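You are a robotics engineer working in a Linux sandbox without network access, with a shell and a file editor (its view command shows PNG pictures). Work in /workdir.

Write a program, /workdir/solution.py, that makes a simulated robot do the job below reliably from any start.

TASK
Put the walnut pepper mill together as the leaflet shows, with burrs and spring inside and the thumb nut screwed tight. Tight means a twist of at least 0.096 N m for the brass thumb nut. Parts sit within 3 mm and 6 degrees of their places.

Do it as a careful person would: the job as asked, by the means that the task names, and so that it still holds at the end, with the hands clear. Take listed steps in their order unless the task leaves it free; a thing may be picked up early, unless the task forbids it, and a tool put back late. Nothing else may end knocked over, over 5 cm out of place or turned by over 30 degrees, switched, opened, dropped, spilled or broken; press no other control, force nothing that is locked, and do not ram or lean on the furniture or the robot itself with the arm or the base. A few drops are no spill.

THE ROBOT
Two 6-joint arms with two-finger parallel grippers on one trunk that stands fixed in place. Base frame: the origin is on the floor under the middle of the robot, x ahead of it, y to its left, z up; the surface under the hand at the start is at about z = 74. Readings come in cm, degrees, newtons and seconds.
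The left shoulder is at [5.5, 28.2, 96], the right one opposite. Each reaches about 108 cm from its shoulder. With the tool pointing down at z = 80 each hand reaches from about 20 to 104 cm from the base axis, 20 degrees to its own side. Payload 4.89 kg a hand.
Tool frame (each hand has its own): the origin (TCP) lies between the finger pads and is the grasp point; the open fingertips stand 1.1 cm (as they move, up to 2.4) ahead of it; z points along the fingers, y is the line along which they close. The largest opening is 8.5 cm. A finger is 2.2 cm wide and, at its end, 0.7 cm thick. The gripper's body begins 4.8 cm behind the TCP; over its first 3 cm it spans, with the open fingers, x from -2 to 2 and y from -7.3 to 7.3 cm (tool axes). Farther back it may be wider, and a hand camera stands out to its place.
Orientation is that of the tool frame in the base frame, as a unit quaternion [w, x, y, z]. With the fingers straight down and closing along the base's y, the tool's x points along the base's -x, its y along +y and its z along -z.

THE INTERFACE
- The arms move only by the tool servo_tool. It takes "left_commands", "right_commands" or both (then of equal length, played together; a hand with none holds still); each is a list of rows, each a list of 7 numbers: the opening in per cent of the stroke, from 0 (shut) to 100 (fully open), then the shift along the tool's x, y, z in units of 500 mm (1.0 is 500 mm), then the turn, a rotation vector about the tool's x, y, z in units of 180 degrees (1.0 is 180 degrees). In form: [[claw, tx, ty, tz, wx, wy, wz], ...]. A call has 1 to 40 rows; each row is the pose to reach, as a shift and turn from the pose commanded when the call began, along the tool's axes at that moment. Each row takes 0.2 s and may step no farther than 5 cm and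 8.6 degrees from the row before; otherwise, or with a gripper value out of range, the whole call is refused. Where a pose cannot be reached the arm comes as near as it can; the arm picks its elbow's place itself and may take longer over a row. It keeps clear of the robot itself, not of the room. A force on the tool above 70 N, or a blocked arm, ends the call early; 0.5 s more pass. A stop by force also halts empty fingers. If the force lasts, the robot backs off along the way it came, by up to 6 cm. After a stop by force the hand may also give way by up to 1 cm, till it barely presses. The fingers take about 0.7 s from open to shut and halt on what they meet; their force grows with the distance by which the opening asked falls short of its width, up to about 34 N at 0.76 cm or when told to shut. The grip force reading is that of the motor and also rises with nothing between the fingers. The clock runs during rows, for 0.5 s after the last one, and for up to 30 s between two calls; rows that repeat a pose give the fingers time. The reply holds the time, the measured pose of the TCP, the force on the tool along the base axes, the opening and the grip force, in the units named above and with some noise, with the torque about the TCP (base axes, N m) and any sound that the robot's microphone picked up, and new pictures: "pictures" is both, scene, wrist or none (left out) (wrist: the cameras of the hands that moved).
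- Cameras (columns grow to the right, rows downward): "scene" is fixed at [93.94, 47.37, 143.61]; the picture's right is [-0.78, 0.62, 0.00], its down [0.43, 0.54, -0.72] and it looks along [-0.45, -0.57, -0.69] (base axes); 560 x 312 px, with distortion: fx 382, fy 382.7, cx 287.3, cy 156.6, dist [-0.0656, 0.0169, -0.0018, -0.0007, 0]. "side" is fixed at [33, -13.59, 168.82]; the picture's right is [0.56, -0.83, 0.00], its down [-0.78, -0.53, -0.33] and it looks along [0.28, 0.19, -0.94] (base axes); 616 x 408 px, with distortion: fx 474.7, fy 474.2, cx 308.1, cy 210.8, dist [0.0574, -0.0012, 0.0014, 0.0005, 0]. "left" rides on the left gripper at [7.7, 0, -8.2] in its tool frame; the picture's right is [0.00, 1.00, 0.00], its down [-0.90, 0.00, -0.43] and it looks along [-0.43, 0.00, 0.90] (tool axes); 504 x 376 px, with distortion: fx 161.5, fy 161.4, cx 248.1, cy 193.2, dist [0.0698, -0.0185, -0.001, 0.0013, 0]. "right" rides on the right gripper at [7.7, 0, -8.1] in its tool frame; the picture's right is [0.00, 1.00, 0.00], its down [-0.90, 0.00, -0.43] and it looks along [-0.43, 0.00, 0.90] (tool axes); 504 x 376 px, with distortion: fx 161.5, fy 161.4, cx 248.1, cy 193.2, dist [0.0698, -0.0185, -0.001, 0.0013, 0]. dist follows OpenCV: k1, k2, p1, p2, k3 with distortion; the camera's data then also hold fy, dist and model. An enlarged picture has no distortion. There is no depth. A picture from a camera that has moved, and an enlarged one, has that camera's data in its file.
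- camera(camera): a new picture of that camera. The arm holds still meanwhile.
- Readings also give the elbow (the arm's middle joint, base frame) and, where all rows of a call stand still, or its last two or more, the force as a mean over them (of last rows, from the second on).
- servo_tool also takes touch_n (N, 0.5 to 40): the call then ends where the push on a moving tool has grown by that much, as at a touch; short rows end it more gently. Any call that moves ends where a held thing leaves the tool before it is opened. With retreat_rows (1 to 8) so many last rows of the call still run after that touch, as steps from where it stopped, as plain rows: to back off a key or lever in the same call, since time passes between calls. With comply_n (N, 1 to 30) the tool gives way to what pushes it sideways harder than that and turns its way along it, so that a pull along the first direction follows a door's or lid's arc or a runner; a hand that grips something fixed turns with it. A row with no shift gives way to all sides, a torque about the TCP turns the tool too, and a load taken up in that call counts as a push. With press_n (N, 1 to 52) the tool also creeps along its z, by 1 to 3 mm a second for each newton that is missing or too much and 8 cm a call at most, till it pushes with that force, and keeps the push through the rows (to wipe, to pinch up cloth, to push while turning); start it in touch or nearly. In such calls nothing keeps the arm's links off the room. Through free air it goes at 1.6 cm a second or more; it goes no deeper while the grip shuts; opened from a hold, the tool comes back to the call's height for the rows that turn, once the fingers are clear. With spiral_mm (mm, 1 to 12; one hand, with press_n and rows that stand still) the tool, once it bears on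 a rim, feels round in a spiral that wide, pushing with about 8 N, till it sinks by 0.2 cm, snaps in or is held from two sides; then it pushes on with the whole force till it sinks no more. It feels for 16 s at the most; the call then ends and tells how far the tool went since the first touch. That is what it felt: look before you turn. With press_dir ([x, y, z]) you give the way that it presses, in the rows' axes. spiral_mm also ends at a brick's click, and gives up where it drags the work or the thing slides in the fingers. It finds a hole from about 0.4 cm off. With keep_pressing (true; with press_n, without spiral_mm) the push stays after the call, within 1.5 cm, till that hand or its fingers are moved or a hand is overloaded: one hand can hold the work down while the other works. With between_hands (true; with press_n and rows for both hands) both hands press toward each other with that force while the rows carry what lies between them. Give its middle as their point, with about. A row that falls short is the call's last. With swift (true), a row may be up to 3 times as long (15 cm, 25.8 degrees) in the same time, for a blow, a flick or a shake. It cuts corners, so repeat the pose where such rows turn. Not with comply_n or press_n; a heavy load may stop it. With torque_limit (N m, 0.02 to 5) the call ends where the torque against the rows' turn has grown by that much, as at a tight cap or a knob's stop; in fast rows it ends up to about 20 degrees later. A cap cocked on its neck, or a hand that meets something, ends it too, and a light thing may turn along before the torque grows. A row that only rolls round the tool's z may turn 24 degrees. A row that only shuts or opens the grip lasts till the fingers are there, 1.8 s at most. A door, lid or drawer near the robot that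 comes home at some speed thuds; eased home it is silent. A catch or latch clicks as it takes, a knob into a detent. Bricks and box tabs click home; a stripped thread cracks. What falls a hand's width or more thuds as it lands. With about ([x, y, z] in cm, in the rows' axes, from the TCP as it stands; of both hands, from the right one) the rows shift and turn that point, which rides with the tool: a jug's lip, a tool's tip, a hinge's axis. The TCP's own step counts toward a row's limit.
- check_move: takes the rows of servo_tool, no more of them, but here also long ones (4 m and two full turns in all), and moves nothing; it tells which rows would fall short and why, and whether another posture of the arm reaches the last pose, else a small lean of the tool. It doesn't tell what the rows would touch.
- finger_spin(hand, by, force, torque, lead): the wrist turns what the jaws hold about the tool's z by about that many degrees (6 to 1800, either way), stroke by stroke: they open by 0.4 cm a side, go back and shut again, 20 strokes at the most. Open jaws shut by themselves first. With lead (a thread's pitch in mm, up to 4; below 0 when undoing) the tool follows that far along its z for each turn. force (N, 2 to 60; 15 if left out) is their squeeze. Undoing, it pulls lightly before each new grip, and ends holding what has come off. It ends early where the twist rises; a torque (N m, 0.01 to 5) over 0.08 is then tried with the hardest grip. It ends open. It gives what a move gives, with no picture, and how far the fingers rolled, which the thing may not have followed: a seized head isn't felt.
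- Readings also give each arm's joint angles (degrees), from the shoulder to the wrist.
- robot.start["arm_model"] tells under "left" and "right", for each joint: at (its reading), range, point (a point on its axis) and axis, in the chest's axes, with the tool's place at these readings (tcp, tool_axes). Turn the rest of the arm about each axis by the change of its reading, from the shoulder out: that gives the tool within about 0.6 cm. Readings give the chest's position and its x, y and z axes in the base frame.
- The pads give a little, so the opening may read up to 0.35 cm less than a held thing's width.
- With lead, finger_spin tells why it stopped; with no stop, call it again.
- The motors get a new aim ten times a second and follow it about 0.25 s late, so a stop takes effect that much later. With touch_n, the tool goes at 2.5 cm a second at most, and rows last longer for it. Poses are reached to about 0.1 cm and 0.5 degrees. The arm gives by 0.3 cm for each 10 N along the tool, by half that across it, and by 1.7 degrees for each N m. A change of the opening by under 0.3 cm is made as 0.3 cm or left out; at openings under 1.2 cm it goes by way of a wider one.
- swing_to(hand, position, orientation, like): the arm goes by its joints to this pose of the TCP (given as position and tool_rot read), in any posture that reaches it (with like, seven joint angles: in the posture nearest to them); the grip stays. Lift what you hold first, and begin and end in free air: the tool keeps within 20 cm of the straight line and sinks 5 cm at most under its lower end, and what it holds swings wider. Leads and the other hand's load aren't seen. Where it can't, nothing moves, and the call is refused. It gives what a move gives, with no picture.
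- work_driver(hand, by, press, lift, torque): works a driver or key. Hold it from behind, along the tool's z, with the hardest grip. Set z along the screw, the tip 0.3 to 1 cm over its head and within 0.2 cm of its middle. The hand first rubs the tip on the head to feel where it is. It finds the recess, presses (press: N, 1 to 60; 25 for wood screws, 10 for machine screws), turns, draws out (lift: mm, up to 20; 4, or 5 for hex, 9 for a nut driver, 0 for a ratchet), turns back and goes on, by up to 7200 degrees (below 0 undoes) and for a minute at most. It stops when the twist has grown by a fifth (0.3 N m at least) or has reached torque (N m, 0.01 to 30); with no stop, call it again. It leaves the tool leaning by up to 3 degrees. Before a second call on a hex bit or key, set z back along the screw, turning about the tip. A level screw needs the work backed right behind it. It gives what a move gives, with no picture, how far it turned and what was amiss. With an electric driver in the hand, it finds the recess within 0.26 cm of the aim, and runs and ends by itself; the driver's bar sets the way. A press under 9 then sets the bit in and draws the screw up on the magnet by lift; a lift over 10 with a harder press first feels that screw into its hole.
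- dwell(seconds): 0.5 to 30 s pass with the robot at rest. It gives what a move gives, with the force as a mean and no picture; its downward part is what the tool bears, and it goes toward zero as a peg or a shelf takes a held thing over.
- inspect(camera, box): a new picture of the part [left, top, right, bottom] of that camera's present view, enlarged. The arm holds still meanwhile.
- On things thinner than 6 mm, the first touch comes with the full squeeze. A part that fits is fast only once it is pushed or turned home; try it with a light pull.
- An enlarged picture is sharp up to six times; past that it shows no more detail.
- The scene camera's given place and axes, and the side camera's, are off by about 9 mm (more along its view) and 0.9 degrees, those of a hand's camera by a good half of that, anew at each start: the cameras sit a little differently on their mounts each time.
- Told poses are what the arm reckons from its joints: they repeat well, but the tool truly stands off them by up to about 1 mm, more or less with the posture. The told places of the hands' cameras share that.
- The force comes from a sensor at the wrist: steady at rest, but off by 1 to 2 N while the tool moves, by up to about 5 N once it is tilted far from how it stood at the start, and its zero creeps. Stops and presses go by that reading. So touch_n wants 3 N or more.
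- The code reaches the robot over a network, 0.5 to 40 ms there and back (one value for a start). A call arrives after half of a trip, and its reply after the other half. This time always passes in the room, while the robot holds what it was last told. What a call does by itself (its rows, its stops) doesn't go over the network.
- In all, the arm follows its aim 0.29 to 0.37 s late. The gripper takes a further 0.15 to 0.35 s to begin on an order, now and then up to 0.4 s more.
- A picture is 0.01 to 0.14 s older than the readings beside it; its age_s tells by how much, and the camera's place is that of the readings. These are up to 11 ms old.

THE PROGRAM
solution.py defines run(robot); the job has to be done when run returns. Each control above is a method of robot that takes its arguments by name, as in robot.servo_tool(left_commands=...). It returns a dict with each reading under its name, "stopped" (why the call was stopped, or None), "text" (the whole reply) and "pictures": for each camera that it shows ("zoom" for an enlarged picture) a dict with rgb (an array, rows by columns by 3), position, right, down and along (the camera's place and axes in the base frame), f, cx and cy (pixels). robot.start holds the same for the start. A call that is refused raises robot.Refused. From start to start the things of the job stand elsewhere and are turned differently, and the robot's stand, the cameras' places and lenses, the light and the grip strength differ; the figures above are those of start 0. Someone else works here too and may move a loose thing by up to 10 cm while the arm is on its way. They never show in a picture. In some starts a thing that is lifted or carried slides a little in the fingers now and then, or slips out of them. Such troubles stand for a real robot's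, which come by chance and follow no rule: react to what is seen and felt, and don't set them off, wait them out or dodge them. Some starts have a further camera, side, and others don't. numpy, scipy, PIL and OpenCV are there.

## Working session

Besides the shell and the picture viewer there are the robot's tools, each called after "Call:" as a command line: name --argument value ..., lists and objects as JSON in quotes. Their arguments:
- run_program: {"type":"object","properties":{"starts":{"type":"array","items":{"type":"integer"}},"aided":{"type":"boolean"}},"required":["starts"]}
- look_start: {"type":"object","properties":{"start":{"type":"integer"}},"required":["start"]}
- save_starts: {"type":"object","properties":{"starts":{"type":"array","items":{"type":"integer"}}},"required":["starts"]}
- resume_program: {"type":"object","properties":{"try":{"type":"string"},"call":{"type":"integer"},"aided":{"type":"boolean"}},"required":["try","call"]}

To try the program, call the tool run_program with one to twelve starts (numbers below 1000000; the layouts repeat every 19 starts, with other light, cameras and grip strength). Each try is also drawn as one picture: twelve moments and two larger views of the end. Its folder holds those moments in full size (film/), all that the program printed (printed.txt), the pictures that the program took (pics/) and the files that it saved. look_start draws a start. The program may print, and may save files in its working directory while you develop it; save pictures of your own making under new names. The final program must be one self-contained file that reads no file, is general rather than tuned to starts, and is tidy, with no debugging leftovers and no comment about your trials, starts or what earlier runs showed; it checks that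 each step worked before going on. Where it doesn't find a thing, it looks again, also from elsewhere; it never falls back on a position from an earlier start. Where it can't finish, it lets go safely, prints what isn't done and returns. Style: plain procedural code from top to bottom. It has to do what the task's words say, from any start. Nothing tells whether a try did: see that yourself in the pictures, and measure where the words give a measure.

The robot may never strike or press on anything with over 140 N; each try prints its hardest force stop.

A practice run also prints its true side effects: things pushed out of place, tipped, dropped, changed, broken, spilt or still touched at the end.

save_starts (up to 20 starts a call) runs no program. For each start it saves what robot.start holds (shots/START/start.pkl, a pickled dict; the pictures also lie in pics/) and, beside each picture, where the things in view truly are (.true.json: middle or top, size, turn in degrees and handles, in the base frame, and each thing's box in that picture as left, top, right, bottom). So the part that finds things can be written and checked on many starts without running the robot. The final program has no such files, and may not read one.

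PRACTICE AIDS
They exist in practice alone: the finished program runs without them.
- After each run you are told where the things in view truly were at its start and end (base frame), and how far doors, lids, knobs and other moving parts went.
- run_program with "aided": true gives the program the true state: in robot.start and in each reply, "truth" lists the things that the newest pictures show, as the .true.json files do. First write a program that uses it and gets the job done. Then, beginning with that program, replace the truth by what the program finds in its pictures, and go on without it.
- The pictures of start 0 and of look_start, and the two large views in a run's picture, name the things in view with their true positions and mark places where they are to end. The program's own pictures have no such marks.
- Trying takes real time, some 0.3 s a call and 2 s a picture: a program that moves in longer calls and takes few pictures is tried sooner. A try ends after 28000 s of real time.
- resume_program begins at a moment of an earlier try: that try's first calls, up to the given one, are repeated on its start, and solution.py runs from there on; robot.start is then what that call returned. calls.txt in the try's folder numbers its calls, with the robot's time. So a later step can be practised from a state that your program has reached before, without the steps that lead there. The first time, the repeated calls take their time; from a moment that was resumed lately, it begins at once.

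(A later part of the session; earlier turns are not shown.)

View /workdir/pics/leaf.png

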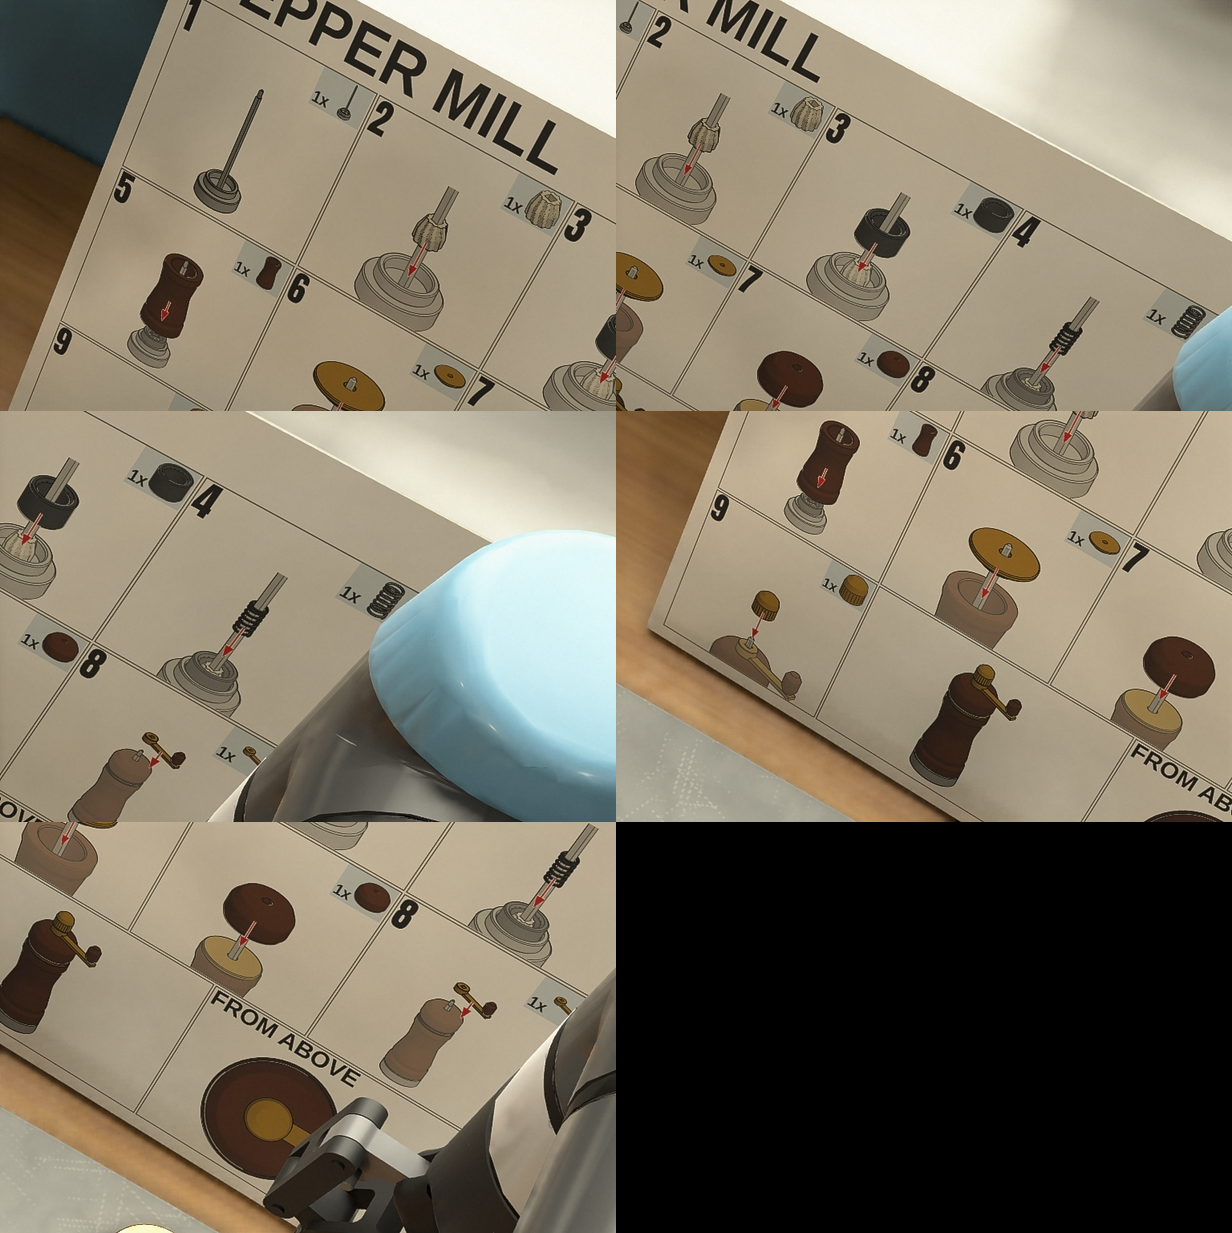

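```bash
cd /workdir; cat > dump.py <<'EOF'
import json,glob,pickle,numpy as np
for s in range(19):
    st=pickle.load(open(f'shots/{s}/start.pkl','rb'))
    T={}
    for f in glob.glob(f'shots/{s}/pics/*.true.json'):
        for t in json.load(open(f))['things']: T[t['name']]=t
    print('start',s,list(st['pictures']),st['left_position'],st['right_position'],st['chest position'], st['left_tool_rot'], st['right_tool_rot'])
    for n,t in T.items():
        print('   %-22s'%n,t['centre'],t['size'],t['yaw'],t['tilt'],t['foot_top_z'])
EOF
python3 dump.py
```

```text
start 0 ['scene', 'right', 'left', 'side'] [66.91, 26.46, 105.52] [68.16, -24.23, 100.86] [0.0, 0.01, 96.01] [0.0, 0.0, 1.0, 0.0] [0.0, 0.0, 1.0, -0.001]
   mill foot              [61.8, -2.1, 82.6] [5.6, 5.6, 14.8] 85.0 0 [75.2, 89.9]
   white cone burr        [59.4, -17.4, 76.0] [1.9, 1.9, 1.6] -50.0 0 [75.2, 76.8]
   grey ring burr         [53.1, 5.6, 76.1] [3.2, 3.2, 1.8] 170.0 0 [75.2, 77.0]
   steel spring           [64.0, -17.7, 76.4] [1.3, 1.3, 2.4] -45.0 0 [75.2, 77.6]
   walnut barrel          [57.3, 18.5, 79.6] [5.6, 5.6, 8.8] 161.0 0 [75.2, 84.0]
   brass bearing disc     [75.5, -15.3, 75.7] [5.0, 5.0, 1.0] -63.0 0 [75.2, 76.1]
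   walnut mill head       [66.0, -25.6, 76.4] [5.2, 5.2, 2.5] -66.0 0 [75.2, 77.7]
   brass crank            [49.6, -15.1, 75.1] [6.5, 1.7, 2.2] 100.0 0 [74.0, 76.2]
   brass thumb nut        [56.1, -5.4, 76.1] [2.0, 2.0, 1.9] -23.0 0 [75.2, 77.1]
   grey plastic board     [65.8, -7.0, 74.6] [56.0, 28.0, 1.2] -90.0 0 [74.0, 75.2]
   pepper mill leaflet    [92.7, -5.8, 87.3] [42.0, 19.3, 26.5] -92.0 0 [74.0, 100.5]
start 1 ['scene', 'right', 'left', 'side'] [64.87, 41.53, 102.32] [52.95, -18.48, 109.5] [0.01, -0.03, 96.0] [-0.001, 0.0, 1.0, 0.0] [0.0, 0.0, 1.0, -0.001]
   mill foot              [70.8, 15.9, 82.6] [5.6, 5.6, 14.8] 173.0 0 [75.2, 89.9]
   white cone burr        [50.0, 13.2, 76.0] [1.9, 1.9, 1.6] -64.0 0 [75.2, 76.8]
   grey ring burr         [43.4, 0.5, 74.9] [3.2, 3.2, 1.8] 37.0 0 [74.0, 75.8]
   steel spring           [62.9, -1.6, 76.4] [1.3, 1.3, 2.4] 87.0 0 [75.2, 77.6]
   walnut barrel          [65.9, 26.1, 79.6] [5.6, 5.6, 8.8] 100.0 0 [75.2, 84.0]
   brass bearing disc     [69.3, 2.4, 75.7] [5.0, 5.0, 1.0] -41.0 0 [75.2, 76.1]
   walnut mill head       [61.3, -22.9, 76.4] [5.2, 5.2, 2.5] -17.0 0 [75.2, 77.7]
   brass crank            [55.0, 8.0, 76.3] [6.5, 1.7, 2.2] -33.0 0 [75.2, 77.4]
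   brass thumb nut        [43.4, 12.1, 74.9] [2.0, 2.0, 1.9] -17.0 0 [74.0, 75.9]
   grey plastic board     [60.9, 4.5, 74.6] [56.0, 28.0, 1.2] -90.0 0 [74.0, 75.2]
start 2 ['scene', 'right', 'left', 'side'] [61.6, 35.23, 101.73] [54.05, -15.21, 108.3] [-0.0, 0.01, 96.01] [0.001, 0.0, 1.0, 0.0] [0.001, 0.003, 1.0, 0.001]
   mill foot              [66.6, 17.9, 82.6] [5.6, 5.6, 14.8] 52.0 0 [75.2, 89.9]
   white cone burr        [58.7, 18.5, 76.0] [1.9, 1.9, 1.6] 18.0 0 [75.2, 76.8]
   grey ring burr         [55.0, 13.8, 75.5] [3.2, 3.2, 1.8] 126.0 26 [73.7, 77.3]
   steel spring           [75.9, 15.6, 76.4] [1.3, 1.3, 2.4] 28.0 0 [75.2, 77.6]
   walnut barrel          [70.2, 31.3, 79.6] [5.6, 5.6, 8.8] -100.0 0 [75.2, 84.0]
   brass bearing disc     [79.3, 5.8, 75.7] [5.0, 5.0, 1.0] 90.0 0 [75.2, 76.1]
   walnut mill head       [70.3, -5.9, 76.4] [5.2, 5.2, 2.5] 146.0 0 [75.2, 77.7]
   brass crank            [60.4, -12.3, 76.3] [6.5, 1.7, 2.2] -158.0 0 [75.2, 77.4]
   brass thumb nut        [56.7, 5.7, 76.1] [2.0, 2.0, 1.9] -28.0 0 [75.2, 77.1]
   grey plastic board     [70.5, 9.6, 74.6] [56.0, 28.0, 1.2] -90.0 0 [74.0, 75.2]
start 3 ['scene', 'right', 'left', 'side'] [59.9, 18.59, 101.87] [51.85, -36.19, 105.31] [-0.0, 0.01, 96.01] [0.001, 0.001, 1.0, -0.001] [0.001, -0.001, 1.0, -0.001]
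   mill foot              [61.7, -18.6, 82.6] [5.6, 5.6, 14.8] -38.0 0 [75.2, 89.9]
   white cone burr        [60.6, -5.9, 76.0] [1.9, 1.9, 1.6] 178.0 0 [75.2, 76.8]
   grey ring burr         [50.6, -13.5, 75.6] [3.2, 3.2, 1.8] -123.0 29 [73.7, 77.4]
   steel spring           [76.8, -19.6, 76.4] [1.3, 1.3, 2.4] -38.0 0 [75.2, 77.6]
   walnut barrel          [73.6, 13.9, 79.6] [5.6, 5.6, 8.8] -13.0 0 [75.2, 84.0]
   brass bearing disc     [71.0, -17.8, 75.7] [5.0, 5.0, 1.0] 133.0 0 [75.2, 76.1]
   walnut mill head       [76.8, -9.1, 76.4] [5.2, 5.2, 2.5] 102.0 0 [75.2, 77.7]
   brass crank            [54.9, -6.6, 76.3] [6.5, 1.7, 2.2] 93.0 0 [75.2, 77.4]
   brass thumb nut        [50.5, -3.0, 74.9] [2.0, 2.0, 1.9] 4.0 0 [74.0, 75.9]
   grey plastic board     [65.8, -12.0, 74.6] [56.0, 28.0, 1.2] -90.0 0 [74.0, 75.2]
start 4 ['scene', 'right', 'left', 'side'] [58.36, 20.36, 106.9] [52.91, -18.52, 110.62] [0.01, -0.0, 95.98] [0.0, 0.0, 1.0, 0.0] [0.0, 0.0, 1.0, 0.0]
   mill foot              [61.3, 1.3, 82.6] [5.6, 5.6, 14.8] -90.0 0 [75.2, 89.9]
   white cone burr        [55.6, -1.1, 76.0] [1.9, 1.9, 1.6] 1.0 0 [75.2, 76.8]
   grey ring burr         [53.7, 3.4, 76.1] [3.2, 3.2, 1.8] 138.0 0 [75.2, 77.0]
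   steel spring           [77.2, -16.1, 76.4] [1.3, 1.3, 2.4] 28.0 0 [75.2, 77.6]
   walnut barrel          [66.0, 25.7, 79.6] [5.6, 5.6, 8.8] 151.0 0 [75.2, 84.0]
   brass bearing disc     [74.6, 5.1, 75.7] [5.0, 5.0, 1.0] -112.0 0 [75.2, 76.1]
   walnut mill head       [64.8, -16.3, 76.4] [5.2, 5.2, 2.5] 177.0 0 [75.2, 77.7]
   brass crank            [49.7, -8.9, 75.9] [6.5, 1.7, 2.2] -125.0 23 [73.8, 78.0]
   brass thumb nut        [55.8, -16.3, 76.1] [2.0, 2.0, 1.9] 65.0 0 [75.2, 77.1]
   grey plastic board     [64.8, 1.3, 74.6] [56.0, 28.0, 1.2] -90.0 0 [74.0, 75.2]
start 5 ['scene', 'right', 'left', 'side'] [55.55, 21.67, 102.76] [67.55, -29.84, 104.41] [0.01, -0.01, 96.01] [0.0, -0.002, 1.0, 0.0] [0.0, -0.001, 1.0, 0.0]
   mill foot              [73.9, 13.2, 82.6] [5.6, 5.6, 14.8] 138.0 0 [75.2, 89.9]
   white cone burr        [59.0, -7.0, 76.0] [1.9, 1.9, 1.6] -144.0 0 [75.2, 76.8]
   grey ring burr         [50.1, -11.0, 74.9] [3.2, 3.2, 1.8] -14.0 0 [74.0, 75.8]
   steel spring           [73.3, -4.9, 76.4] [1.3, 1.3, 2.4] 161.0 0 [75.2, 77.6]
   walnut barrel          [65.8, 22.9, 79.6] [5.6, 5.6, 8.8] 13.0 0 [75.2, 84.0]
   brass bearing disc     [72.9, -28.0, 75.7] [5.0, 5.0, 1.0] 5.0 0 [75.2, 76.1]
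   walnut mill head       [64.9, -21.7, 76.4] [5.2, 5.2, 2.5] -101.0 0 [75.2, 77.7]
   brass crank            [50.1, 7.5, 75.9] [6.5, 1.7, 2.2] -163.0 15 [73.9, 77.8]
   brass thumb nut        [48.2, -16.2, 74.9] [2.0, 2.0, 1.9] -82.0 166 [73.7, 76.2]
   grey plastic board     [65.8, -3.7, 74.6] [56.0, 28.0, 1.2] -90.0 0 [74.0, 75.2]
start 6 ['scene', 'right', 'left', 'side'] [56.26, 30.12, 106.73] [61.69, -16.66, 102.49] [0.01, 0.02, 96.0] [-0.001, -0.001, 1.0, 0.0] [0.0, 0.0, 1.0, 0.0]
   mill foot              [62.1, 18.9, 82.6] [5.6, 5.6, 14.8] 75.0 0 [75.2, 89.9]
   white cone burr        [50.3, -6.4, 74.8] [1.9, 1.9, 1.6] -31.0 0 [74.0, 75.6]
   grey ring burr         [52.4, 7.5, 76.1] [3.2, 3.2, 1.8] 154.0 0 [75.2, 77.0]
   steel spring           [77.4, 11.1, 76.4] [1.3, 1.3, 2.4] -96.0 0 [75.2, 77.6]
   walnut barrel          [76.1, 26.0, 79.6] [5.6, 5.6, 8.8] 65.0 0 [75.2, 84.0]
   brass bearing disc     [74.2, 5.2, 75.7] [5.0, 5.0, 1.0] -85.0 0 [75.2, 76.1]
   walnut mill head       [76.8, -5.4, 76.4] [5.2, 5.2, 2.5] 149.0 0 [75.2, 77.7]
   brass crank            [53.5, -15.9, 76.3] [6.5, 1.7, 2.2] 31.0 0 [75.2, 77.4]
   brass thumb nut        [53.5, -20.9, 76.1] [2.0, 2.0, 1.9] 150.0 0 [75.2, 77.1]
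   grey plastic board     [65.8, 3.0, 74.6] [56.0, 28.0, 1.2] -90.0 0 [74.0, 75.2]
   pepper mill leaflet    [92.4, 5.8, 87.3] [42.0, 19.3, 26.5] -90.0 0 [74.0, 100.5]
start 7 ['scene', 'right', 'left', 'side'] [57.87, 24.78, 109.14] [63.42, -27.78, 103.11] [0.02, -0.0, 96.01] [0.0, 0.001, 1.0, 0.0] [0.0, 0.0, 1.0, 0.0]
   mill foot              [76.2, 4.6, 82.6] [5.6, 5.6, 14.8] 22.0 0 [75.2, 89.9]
   white cone burr        [49.8, -13.1, 74.8] [1.9, 1.9, 1.6] -70.0 0 [74.0, 75.6]
   grey ring burr         [58.7, -8.6, 76.1] [3.2, 3.2, 1.8] -114.0 0 [75.2, 77.0]
   steel spring           [78.2, -10.8, 76.4] [1.3, 1.3, 2.4] 86.0 0 [75.2, 77.6]
   walnut barrel          [59.8, 10.9, 79.6] [5.6, 5.6, 8.8] 165.0 0 [75.2, 84.0]
   brass bearing disc     [76.7, -28.6, 75.7] [5.0, 5.0, 1.0] -76.0 0 [75.2, 76.1]
   walnut mill head       [71.0, -5.7, 76.4] [5.2, 5.2, 2.5] -170.0 0 [75.2, 77.7]
   brass crank            [57.3, -21.7, 76.3] [6.5, 1.7, 2.2] 0.0 0 [75.2, 77.4]
   brass thumb nut        [50.1, -0.9, 74.9] [2.0, 2.0, 1.9] -71.0 0 [74.0, 75.9]
   grey plastic board     [65.8, -12.0, 74.6] [56.0, 28.0, 1.2] -90.0 0 [74.0, 75.2]
   pepper mill leaflet    [91.4, -14.2, 87.3] [42.0, 19.3, 26.5] -90.0 0 [74.0, 100.5]
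start 8 ['scene', 'right', 'left', 'side'] [56.33, 24.53, 106.82] [50.95, -23.4, 102.31] [-0.02, 0.01, 95.99] [0.0, 0.0, 1.0, 0.0] [0.0, 0.0, 1.0, 0.0]
   mill foot              [57.7, -2.4, 82.6] [5.6, 5.6, 14.8] 165.0 0 [75.2, 89.9]
   white cone burr        [48.9, 10.2, 76.0] [1.9, 1.9, 1.6] 178.0 0 [75.2, 76.8]
   grey ring burr         [49.4, 1.1, 76.1] [3.2, 3.2, 1.8] 149.0 0 [75.2, 77.0]
   steel spring           [69.5, -5.6, 76.4] [1.3, 1.3, 2.4] 84.0 0 [75.2, 77.6]
   walnut barrel          [57.9, 23.5, 79.6] [5.6, 5.6, 8.8] 128.0 0 [75.2, 84.0]
   brass bearing disc     [65.3, 10.6, 75.7] [5.0, 5.0, 1.0] 68.0 0 [75.2, 76.1]
   walnut mill head       [62.2, -21.0, 76.4] [5.2, 5.2, 2.5] 57.0 0 [75.2, 77.7]
   brass crank            [45.6, -11.9, 76.0] [6.5, 1.7, 2.2] 155.0 18 [73.9, 78.0]
   brass thumb nut        [44.2, 5.0, 74.9] [2.0, 2.0, 1.9] 77.0 0 [74.0, 75.9]
   grey plastic board     [60.8, 3.0, 74.6] [56.0, 28.0, 1.2] -90.0 0 [74.0, 75.2]
   pepper mill leaflet    [87.6, 3.4, 87.3] [42.0, 19.3, 26.5] -90.0 0 [74.0, 100.5]
start 9 ['scene', 'right', 'left', 'side'] [53.12, 17.93, 107.96] [62.14, -24.13, 104.96] [-0.01, -0.0, 96.01] [0.001, 0.001, 1.0, 0.0] [0.0, 0.0, 1.0, 0.0]
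   mill foot              [66.1, -15.3, 82.6] [5.6, 5.6, 14.8] -157.0 0 [75.2, 89.9]
   white cone burr        [58.2, 12.8, 76.0] [1.9, 1.9, 1.6] 68.0 0 [75.2, 76.8]
   grey ring burr         [64.3, 14.0, 76.1] [3.2, 3.2, 1.8] -90.0 0 [75.2, 77.0]
   steel spring           [80.9, -20.0, 76.4] [1.3, 1.3, 2.4] -21.0 0 [75.2, 77.6]
   walnut barrel          [73.3, 22.8, 79.6] [5.6, 5.6, 8.8] -17.0 0 [75.2, 84.0]
   brass bearing disc     [78.8, -0.5, 75.7] [5.0, 5.0, 1.0] -140.0 0 [75.2, 76.1]
   walnut mill head       [80.9, -14.3, 76.4] [5.2, 5.2, 2.5] -96.0 0 [75.2, 77.7]
   brass crank            [55.7, -24.6, 76.0] [6.5, 1.7, 2.2] 11.0 17 [74.0, 78.0]
   brass thumb nut        [57.2, -8.9, 76.1] [2.0, 2.0, 1.9] -122.0 0 [75.2, 77.1]
   grey plastic board     [70.8, -2.0, 74.6] [56.0, 28.0, 1.2] -90.0 0 [74.0, 75.2]
   pepper mill leaflet    [96.7, -6.2, 87.3] [42.0, 19.3, 26.5] -91.0 0 [74.0, 100.5]
start 10 ['scene', 'right', 'left', 'side'] [54.12, 14.68, 106.4] [64.23, -43.03, 110.18] [-0.0, -0.0, 96.01] [0.0, 0.0, 1.0, 0.0] [-0.001, 0.0, 1.0, 0.0]
   mill foot              [56.8, -29.7, 82.6] [5.6, 5.6, 14.8] -94.0 0 [75.2, 89.9]
   white cone burr        [53.0, -4.8, 76.0] [1.9, 1.9, 1.6] 108.0 0 [75.2, 76.8]
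   grey ring burr         [44.4, 5.3, 74.9] [3.2, 3.2, 1.8] 30.0 0 [74.0, 75.8]
   steel spring           [65.6, -2.1, 76.4] [1.3, 1.3, 2.4] -2.0 0 [75.2, 77.6]
   walnut barrel          [59.1, 25.8, 79.6] [5.6, 5.6, 8.8] 130.0 0 [75.2, 84.0]
   brass bearing disc     [70.6, -29.2, 75.7] [5.0, 5.0, 1.0] -90.0 0 [75.2, 76.1]
   walnut mill head       [64.6, -9.6, 76.4] [5.2, 5.2, 2.5] -38.0 0 [75.2, 77.7]
   brass crank            [46.6, -26.1, 76.3] [6.5, 1.7, 2.2] -177.0 24 [73.9, 78.7]
   brass thumb nut        [55.2, -20.8, 76.1] [2.0, 2.0, 1.9] 119.0 0 [75.2, 77.1]
   grey plastic board     [60.8, -2.0, 74.6] [56.0, 28.0, 1.2] -90.0 0 [74.0, 75.2]
   pepper mill leaflet    [87.4, 1.7, 87.3] [42.0, 19.3, 26.5] -90.0 0 [74.0, 100.5]
start 11 ['scene', 'right', 'left', 'side'] [61.75, 40.49, 99.91] [63.82, -20.63, 107.18] [0.0, -0.01, 96.0] [0.0, -0.001, 1.0, -0.001] [0.0, 0.0, 1.0, 0.0]
   mill foot              [84.1, 18.8, 82.6] [5.6, 5.6, 14.8] -72.0 0 [75.2, 89.9]
   white cone burr        [60.3, -6.9, 74.9] [1.9, 1.9, 1.6] -79.0 110 [73.4, 76.4]
   grey ring burr         [60.2, 7.1, 75.5] [3.2, 3.2, 1.8] -56.0 24 [73.7, 77.2]
   steel spring           [89.6, -10.2, 76.4] [1.3, 1.3, 2.4] 11.0 0 [75.2, 77.6]
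   walnut barrel          [73.5, 27.5, 79.6] [5.6, 5.6, 8.8] 123.0 0 [75.2, 84.0]
   brass bearing disc     [78.4, 3.7, 75.7] [5.0, 5.0, 1.0] 24.0 0 [75.2, 76.1]
   walnut mill head       [81.5, -17.9, 76.4] [5.2, 5.2, 2.5] -56.0 0 [75.2, 77.7]
   brass crank            [65.1, -21.2, 76.3] [6.5, 1.7, 2.2] -175.0 0 [75.2, 77.4]
   brass thumb nut        [66.6, 0.7, 76.1] [2.0, 2.0, 1.9] 119.0 0 [75.2, 77.1]
   herb rub tin           [48.8, 66.5, 75.2] [5.1, 5.1, 2.4] -79.0 0 [74.0, 76.4]
   grey plastic board     [75.8, 3.0, 74.6] [56.0, 28.0, 1.2] -90.0 0 [74.0, 75.2]
start 12 ['scene', 'right', 'left', 'side'] [59.83, 20.39, 103.4] [70.86, -37.75, 101.51] [0.01, -0.0, 96.0] [0.0, 0.0, 1.0, 0.0] [0.0, -0.001, 1.0, 0.0]
   mill foot              [57.5, -8.6, 82.6] [5.6, 5.6, 14.8] -90.0 0 [75.2, 89.9]
   white cone burr        [47.4, -28.9, 76.0] [1.9, 1.9, 1.6] 136.0 0 [75.2, 76.8]
   grey ring burr         [44.7, -3.3, 75.5] [3.2, 3.2, 1.8] 88.0 90 [73.6, 77.5]
   steel spring           [71.2, -3.7, 76.4] [1.3, 1.3, 2.4] 161.0 0 [75.2, 77.6]
   walnut barrel          [58.7, 14.3, 79.6] [5.6, 5.6, 8.8] 51.0 0 [75.2, 84.0]
   brass bearing disc     [66.1, -11.5, 75.7] [5.0, 5.0, 1.0] 61.0 0 [75.2, 76.1]
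   walnut mill head       [66.7, -36.2, 76.4] [5.2, 5.2, 2.5] -144.0 0 [75.2, 77.7]
   brass crank            [50.3, -11.4, 76.3] [6.5, 1.7, 2.2] -58.0 0 [75.2, 77.4]
   brass thumb nut        [47.2, 1.4, 76.1] [2.0, 2.0, 1.9] -165.0 0 [75.2, 77.1]
   grey plastic board     [61.0, -8.6, 74.6] [56.0, 28.0, 1.2] -90.0 0 [74.0, 75.2]
   pepper mill leaflet    [87.5, -5.2, 87.3] [42.0, 19.3, 26.5] -91.0 0 [74.0, 100.5]
start 13 ['scene', 'right', 'left', 'side'] [69.37, 36.11, 102.95] [53.79, -15.83, 109.97] [0.0, 0.0, 96.0] [0.0, 0.0, 1.0, 0.0] [-0.001, 0.0, 1.0, 0.0]
   mill foot              [83.2, 11.7, 82.6] [5.6, 5.6, 14.8] 102.0 0 [75.2, 89.9]
   white cone burr        [65.8, 12.4, 76.0] [1.9, 1.9, 1.6] 35.0 0 [75.2, 76.8]
   grey ring burr         [59.6, 10.3, 74.9] [3.2, 3.2, 1.8] -33.0 0 [74.0, 75.8]
   steel spring           [74.3, 6.3, 76.4] [1.3, 1.3, 2.4] -49.0 0 [75.2, 77.6]
   walnut barrel          [66.9, 20.8, 79.6] [5.6, 5.6, 8.8] -176.0 0 [75.2, 84.0]
   brass bearing disc     [85.5, -7.2, 75.7] [5.0, 5.0, 1.0] 108.0 0 [75.2, 76.1]
   walnut mill head       [75.1, -10.6, 76.4] [5.2, 5.2, 2.5] 174.0 0 [75.2, 77.7]
   brass crank            [63.9, 1.0, 76.3] [6.5, 1.7, 2.2] -153.0 0 [75.2, 77.4]
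   brass thumb nut        [59.2, -8.4, 74.9] [2.0, 2.0, 1.9] 23.0 0 [74.0, 75.9]
   herb rub tin           [48.8, 61.5, 75.2] [5.1, 5.1, 2.4] -79.0 0 [74.0, 76.4]
   grey plastic board     [75.8, -2.0, 74.6] [56.0, 28.0, 1.2] -90.0 0 [74.0, 75.2]
start 14 ['scene', 'right', 'left', 'side'] [60.92, 37.07, 102.98] [63.02, -26.33, 106.33] [0.02, -0.01, 96.02] [0.001, 0.0, 1.0, -0.001] [-0.001, -0.001, 1.0, 0.0]
   mill foot              [67.3, 3.0, 82.6] [5.6, 5.6, 14.8] -90.0 0 [75.2, 89.9]
   white cone burr        [53.6, 4.7, 74.8] [1.9, 1.9, 1.6] -14.0 0 [74.0, 75.6]
   grey ring burr         [58.4, 15.0, 76.1] [3.2, 3.2, 1.8] -164.0 0 [75.2, 77.0]
   steel spring           [79.4, 6.9, 76.4] [1.3, 1.3, 2.4] 69.0 0 [75.2, 77.6]
   walnut barrel          [79.1, 28.9, 79.6] [5.6, 5.6, 8.8] 49.0 0 [75.2, 84.0]
   brass bearing disc     [82.1, -1.4, 75.7] [5.0, 5.0, 1.0] -158.0 0 [75.2, 76.1]
   walnut mill head       [79.1, -16.6, 76.4] [5.2, 5.2, 2.5] 56.0 0 [75.2, 77.7]
   brass crank            [56.7, -10.5, 76.3] [6.5, 1.7, 2.2] 27.0 0 [75.2, 77.4]
   brass thumb nut        [65.7, -12.4, 76.1] [2.0, 2.0, 1.9] -113.0 0 [75.2, 77.1]
   herb rub tin           [43.8, 66.5, 75.2] [5.1, 5.1, 2.4] -79.0 0 [74.0, 76.4]
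   grey plastic board     [70.8, 3.0, 74.6] [56.0, 28.0, 1.2] -90.0 0 [74.0, 75.2]
start 15 ['scene', 'right', 'left', 'side'] [55.37, 8.36, 105.23] [50.77, -35.91, 106.99] [-0.0, -0.01, 96.0] [-0.001, 0.001, 1.0, -0.001] [0.0, 0.0, 1.0, 0.0]
   mill foot              [63.1, -13.1, 82.6] [5.6, 5.6, 14.8] -54.0 0 [75.2, 89.9]
   white cone burr        [52.9, -2.8, 76.0] [1.9, 1.9, 1.6] -55.0 0 [75.2, 76.8]
   grey ring burr         [54.6, -11.7, 76.1] [3.2, 3.2, 1.8] -68.0 0 [75.2, 77.0]
   steel spring           [76.3, -3.2, 76.4] [1.3, 1.3, 2.4] 97.0 0 [75.2, 77.6]
   walnut barrel          [64.6, 6.7, 79.6] [5.6, 5.6, 8.8] -132.0 0 [75.2, 84.0]
   brass bearing disc     [71.1, -18.1, 75.7] [5.0, 5.0, 1.0] -91.0 0 [75.2, 76.1]
   walnut mill head       [70.6, -39.9, 76.4] [5.2, 5.2, 2.5] -58.0 0 [75.2, 77.7]
   brass crank            [52.6, -17.4, 76.3] [6.5, 1.7, 2.2] 30.0 0 [75.2, 77.4]
   brass thumb nut        [57.6, -25.5, 76.1] [2.0, 2.0, 1.9] -30.0 0 [75.2, 77.1]
   grey plastic board     [65.8, -12.0, 74.6] [56.0, 28.0, 1.2] -90.0 0 [74.0, 75.2]
start 16 ['scene', 'right', 'left', 'side'] [50.83, 23.65, 108.48] [67.46, -29.68, 108.16] [0.0, -0.0, 95.98] [0.0, 0.0, 1.0, 0.0] [0.0, -0.001, 1.0, 0.001]
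   mill foot              [67.3, -2.0, 82.6] [5.6, 5.6, 14.8] -90.0 0 [75.2, 89.9]
   white cone burr        [55.8, 8.1, 75.0] [1.9, 1.9, 1.6] 83.0 90 [73.6, 76.3]
   grey ring burr         [65.5, 6.8, 76.1] [3.2, 3.2, 1.8] 31.0 0 [75.2, 77.0]
   steel spring           [76.9, -9.4, 76.4] [1.3, 1.3, 2.4] 105.0 0 [75.2, 77.6]
   walnut barrel          [71.8, 23.6, 79.6] [5.6, 5.6, 8.8] 117.0 0 [75.2, 84.0]
   brass bearing disc     [76.6, -1.6, 75.7] [5.0, 5.0, 1.0] -30.0 0 [75.2, 76.1]
   walnut mill head       [74.7, -27.4, 76.4] [5.2, 5.2, 2.5] 28.0 0 [75.2, 77.7]
   brass crank            [59.3, -22.8, 76.3] [6.5, 1.7, 2.2] -26.0 0 [75.2, 77.4]
   brass thumb nut        [59.2, -11.6, 76.1] [2.0, 2.0, 1.9] 28.0 0 [75.2, 77.1]
   grey plastic board     [70.8, -2.0, 74.6] [56.0, 28.0, 1.2] -90.0 0 [74.0, 75.2]
start 17 ['scene', 'right', 'left', 'side'] [56.51, 19.48, 102.41] [66.24, -26.95, 102.57] [0.0, -0.02, 95.98] [0.0, 0.0, 1.0, 0.0] [0.0, 0.0, 1.0, 0.0]
   mill foot              [61.7, -4.2, 82.6] [5.6, 5.6, 14.8] -69.0 0 [75.2, 89.9]
   white cone burr        [58.4, -15.9, 76.0] [1.9, 1.9, 1.6] 2.0 0 [75.2, 76.8]
   grey ring burr         [52.6, -6.6, 76.1] [3.2, 3.2, 1.8] -118.0 0 [75.2, 77.0]
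   steel spring           [66.5, -14.7, 76.4] [1.3, 1.3, 2.4] 73.0 0 [75.2, 77.6]
   walnut barrel          [56.8, 23.4, 79.6] [5.6, 5.6, 8.8] 77.0 0 [75.2, 84.0]
   brass bearing disc     [72.8, 1.1, 75.7] [5.0, 5.0, 1.0] -23.0 0 [75.2, 76.1]
   walnut mill head       [72.9, -22.0, 76.4] [5.2, 5.2, 2.5] -54.0 0 [75.2, 77.7]
   brass crank            [54.9, -18.2, 76.3] [6.5, 1.7, 2.2] 95.0 0 [75.2, 77.4]
   brass thumb nut        [55.0, 14.0, 76.1] [2.0, 2.0, 1.9] -123.0 0 [75.2, 77.1]
   grey plastic board     [65.8, -2.0, 74.6] [56.0, 28.0, 1.2] -90.0 0 [74.0, 75.2]
   pepper mill leaflet    [91.7, -5.6, 87.3] [42.0, 19.3, 26.5] -91.0 0 [74.0, 100.5]
start 18 ['scene', 'right', 'left', 'side'] [60.8, 21.9, 102.02] [67.92, -24.79, 103.55] [0.0, 0.0, 96.0] [0.0, 0.0, 1.0, 0.0] [0.0, 0.0, 1.0, 0.0]
   mill foot              [69.2, 7.9, 82.6] [5.6, 5.6, 14.8] -57.0 0 [75.2, 89.9]
   white cone burr        [43.7, 0.1, 74.8] [1.9, 1.9, 1.6] -139.0 0 [74.0, 75.6]
   grey ring burr         [55.6, 2.6, 76.1] [3.2, 3.2, 1.8] 93.0 0 [75.2, 77.0]
   steel spring           [73.6, -16.1, 76.4] [1.3, 1.3, 2.4] -178.0 0 [75.2, 77.6]
   walnut barrel          [40.5, 5.9, 76.7] [5.6, 5.6, 8.8] -90.0 91 [72.8, 80.6]
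   brass bearing disc     [71.0, -2.3, 75.7] [5.0, 5.0, 1.0] 113.0 0 [75.2, 76.1]
   walnut mill head       [65.3, -13.6, 76.4] [5.2, 5.2, 2.5] -73.0 0 [75.2, 77.7]
   brass crank            [52.5, -36.6, 75.1] [6.5, 1.7, 2.2] 159.0 0 [74.0, 76.2]
   brass thumb nut        [51.9, -11.1, 76.1] [2.0, 2.0, 1.9] -32.0 0 [75.2, 77.1]
   grey plastic board     [60.8, -7.0, 74.6] [56.0, 28.0, 1.2] -90.0 0 [74.0, 75.2]
   pepper mill leaflet    [87.6, -2.9, 87.3] [42.0, 19.3, 26.5] -88.0 0 [74.0, 100.5]
```

```bash
cd /workdir; python3 -c "
from PIL import Image
import pickle
for k,cam in enumerate(['scene']):
  W=Image.new('RGB',(560*3,312*7))
  for s in range(19):
    st=pickle.load(open(f'shots/{s}/start.pkl','rb'))
    W.paste(Image.fromarray(st['pictures'][cam]['rgb']),((s%3)*560,(s//3)*312))
    print(s,{c:(p['rgb'].shape,p['position'],p['f']) for c,p in st['pictures'].items()})
  W.save('pics/all_scene.png')
"
```

```text
0 {'scene': ((312, 560, 3), array([ 93.94,  47.37, 143.61]), 382.0), 'right': ((376, 504, 3), array([ 60.45, -24.19, 108.96]), 161.5), 'left': ((376, 504, 3), array([ 59.24,  26.51, 113.64]), 161.5), 'side': ((408, 616, 3), array([ 33.  , -13.59, 168.82]), 474.7)}
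1 {'scene': ((312, 560, 3), array([  7.58,  69.24, 135.  ]), 403.5), 'right': ((376, 504, 3), array([ 45.22, -18.49, 117.6 ]), 161.5), 'left': ((376, 504, 3), array([ 57.16,  41.57, 110.47]), 161.5), 'side': ((408, 616, 3), array([ 27.08, -94.29, 152.16]), 554.2)}
2 {'scene': ((312, 560, 3), array([ 48.46,  77.78, 136.19]), 403.5), 'right': ((376, 504, 3), array([ 46.37, -15.18, 116.38]), 161.5), 'left': ((376, 504, 3), array([ 53.92,  35.2 , 109.87]), 161.5), 'side': ((408, 616, 3), array([ 87.64, -37.41, 152.18]), 470.1)}
3 {'scene': ((312, 560, 3), array([ 95.47, -44.21, 152.06]), 333.4), 'right': ((376, 504, 3), array([ 44.17, -36.15, 113.36]), 161.5), 'left': ((376, 504, 3), array([ 52.25,  18.62, 110.01]), 161.5), 'side': ((408, 616, 3), array([ 33.75, -71.  , 139.59]), 554.2)}
4 {'scene': ((312, 560, 3), array([ 14.53,  57.58, 138.54]), 403.5), 'right': ((376, 504, 3), array([ 45.19, -18.54, 118.72]), 161.5), 'left': ((376, 504, 3), array([ 50.63,  20.37, 115.01]), 161.5), 'side': ((408, 616, 3), array([ 23.4 , -53.06, 138.48]), 554.2)}
5 {'scene': ((312, 560, 3), array([ 85.22,  41.01, 157.44]), 351.1), 'right': ((376, 504, 3), array([ 59.9 , -29.84, 112.51]), 161.5), 'left': ((376, 504, 3), array([ 47.86,  21.61, 110.89]), 161.5), 'side': ((408, 616, 3), array([ 23.3 , -44.67, 158.33]), 553.5)}
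6 {'scene': ((312, 560, 3), array([ 87.08,  85.26, 166.7 ]), 403.5), 'right': ((376, 504, 3), array([ 53.95, -16.68, 110.57]), 161.5), 'left': ((376, 504, 3), array([ 48.3 ,  30.16, 114.74]), 161.5), 'side': ((408, 616, 3), array([ 26.27,   5.79, 167.08]), 451.3)}
7 {'scene': ((312, 560, 3), array([ 15.32, -63.19, 133.42]), 403.5), 'right': ((376, 504, 3), array([ 55.77, -27.77, 111.22]), 161.5), 'left': ((376, 504, 3), array([ 50.22,  24.8 , 117.25]), 161.5), 'side': ((408, 616, 3), array([ 18.5 ,  58.57, 133.42]), 554.2)}
8 {'scene': ((312, 560, 3), array([  5.39,  52.07, 132.68]), 403.5), 'right': ((376, 504, 3), array([ 43.26, -23.38, 110.4 ]), 161.5), 'left': ((376, 504, 3), array([ 48.66,  24.54, 114.94]), 161.5), 'side': ((408, 616, 3), array([  -6.27, -118.84,  170.09]), 554.2)}
9 {'scene': ((312, 560, 3), array([ 89.46,  53.02, 145.81]), 359.3), 'right': ((376, 504, 3), array([ 54.45, -24.15, 113.  ]), 161.5), 'left': ((376, 504, 3), array([ 45.38,  18.02, 116.08]), 161.5), 'side': ((408, 616, 3), array([ 44.2 ,   7.13, 169.88]), 464.6)}
10 {'scene': ((312, 560, 3), array([ 36.54,  64.86, 141.21]), 403.5), 'right': ((376, 504, 3), array([ 56.53, -43.01, 118.26]), 161.5), 'left': ((376, 504, 3), array([ 46.43,  14.74, 114.52]), 161.5), 'side': ((408, 616, 3), array([ 32.09, -77.21, 141.28]), 554.2)}
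11 {'scene': ((312, 560, 3), array([102.93, -25.52, 159.37]), 311.8), 'right': ((376, 504, 3), array([ 56.08, -20.65, 115.27]), 161.5), 'left': ((376, 504, 3), array([ 54.02,  40.51, 108.04]), 161.5), 'side': ((408, 616, 3), array([ 51.93,   6.17, 176.42]), 448.8)}
12 {'scene': ((312, 560, 3), array([  5.62, -62.52, 141.11]), 403.5), 'right': ((376, 504, 3), array([ 63.16, -37.82, 109.57]), 161.5), 'left': ((376, 504, 3), array([ 52.09,  20.41, 111.53]), 161.5), 'side': ((408, 616, 3), array([ 93.96,  42.97, 141.08]), 496.3)}
13 {'scene': ((312, 560, 3), array([ 40.46, -92.04, 158.78]), 403.5), 'right': ((376, 504, 3), array([ 46.09, -15.9 , 118.08]), 161.5), 'left': ((376, 504, 3), array([ 61.63,  36.1 , 111.07]), 161.5), 'side': ((408, 616, 3), array([102.1 , -53.92, 139.81]), 453.3)}
14 {'scene': ((312, 560, 3), array([102.76,  40.33, 152.88]), 352.4), 'right': ((376, 504, 3), array([ 55.38, -26.35, 114.43]), 161.5), 'left': ((376, 504, 3), array([ 53.22,  37.  , 111.09]), 161.5), 'side': ((408, 616, 3), array([ 47.42,   5.95, 173.21]), 479.2)}
15 {'scene': ((312, 560, 3), array([ 94.27, -47.68, 156.76]), 315.1), 'right': ((376, 504, 3), array([ 43.05, -35.92, 115.1 ]), 161.5), 'left': ((376, 504, 3), array([ 47.68,   8.42, 113.38]), 161.5), 'side': ((408, 616, 3), array([  29.23, -105.11,  161.58]), 554.2)}
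16 {'scene': ((312, 560, 3), array([ 29.37, -94.66, 151.52]), 403.5), 'right': ((376, 504, 3), array([ 59.75, -29.69, 116.27]), 161.5), 'left': ((376, 504, 3), array([ 43.14,  23.66, 116.63]), 161.5), 'side': ((408, 616, 3), array([ 22.28,  88.22, 151.51]), 554.2)}
17 {'scene': ((312, 560, 3), array([ 89.19,  56.89, 139.8 ]), 403.5), 'right': ((376, 504, 3), array([ 58.58, -26.94, 110.66]), 161.5), 'left': ((376, 504, 3), array([ 48.82,  19.44, 110.56]), 161.5), 'side': ((408, 616, 3), array([ -32.75, -144.91,  211.11]), 554.2)}
18 {'scene': ((312, 560, 3), array([ 19.9 , -67.21, 139.49]), 354.8), 'right': ((376, 504, 3), array([ 60.2 , -24.79, 111.65]), 161.5), 'left': ((376, 504, 3), array([ 53.13,  21.9 , 110.16]), 161.5), 'side': ((408, 616, 3), array([ 79.27, -98.4 , 159.6 ]), 554.2)}
```

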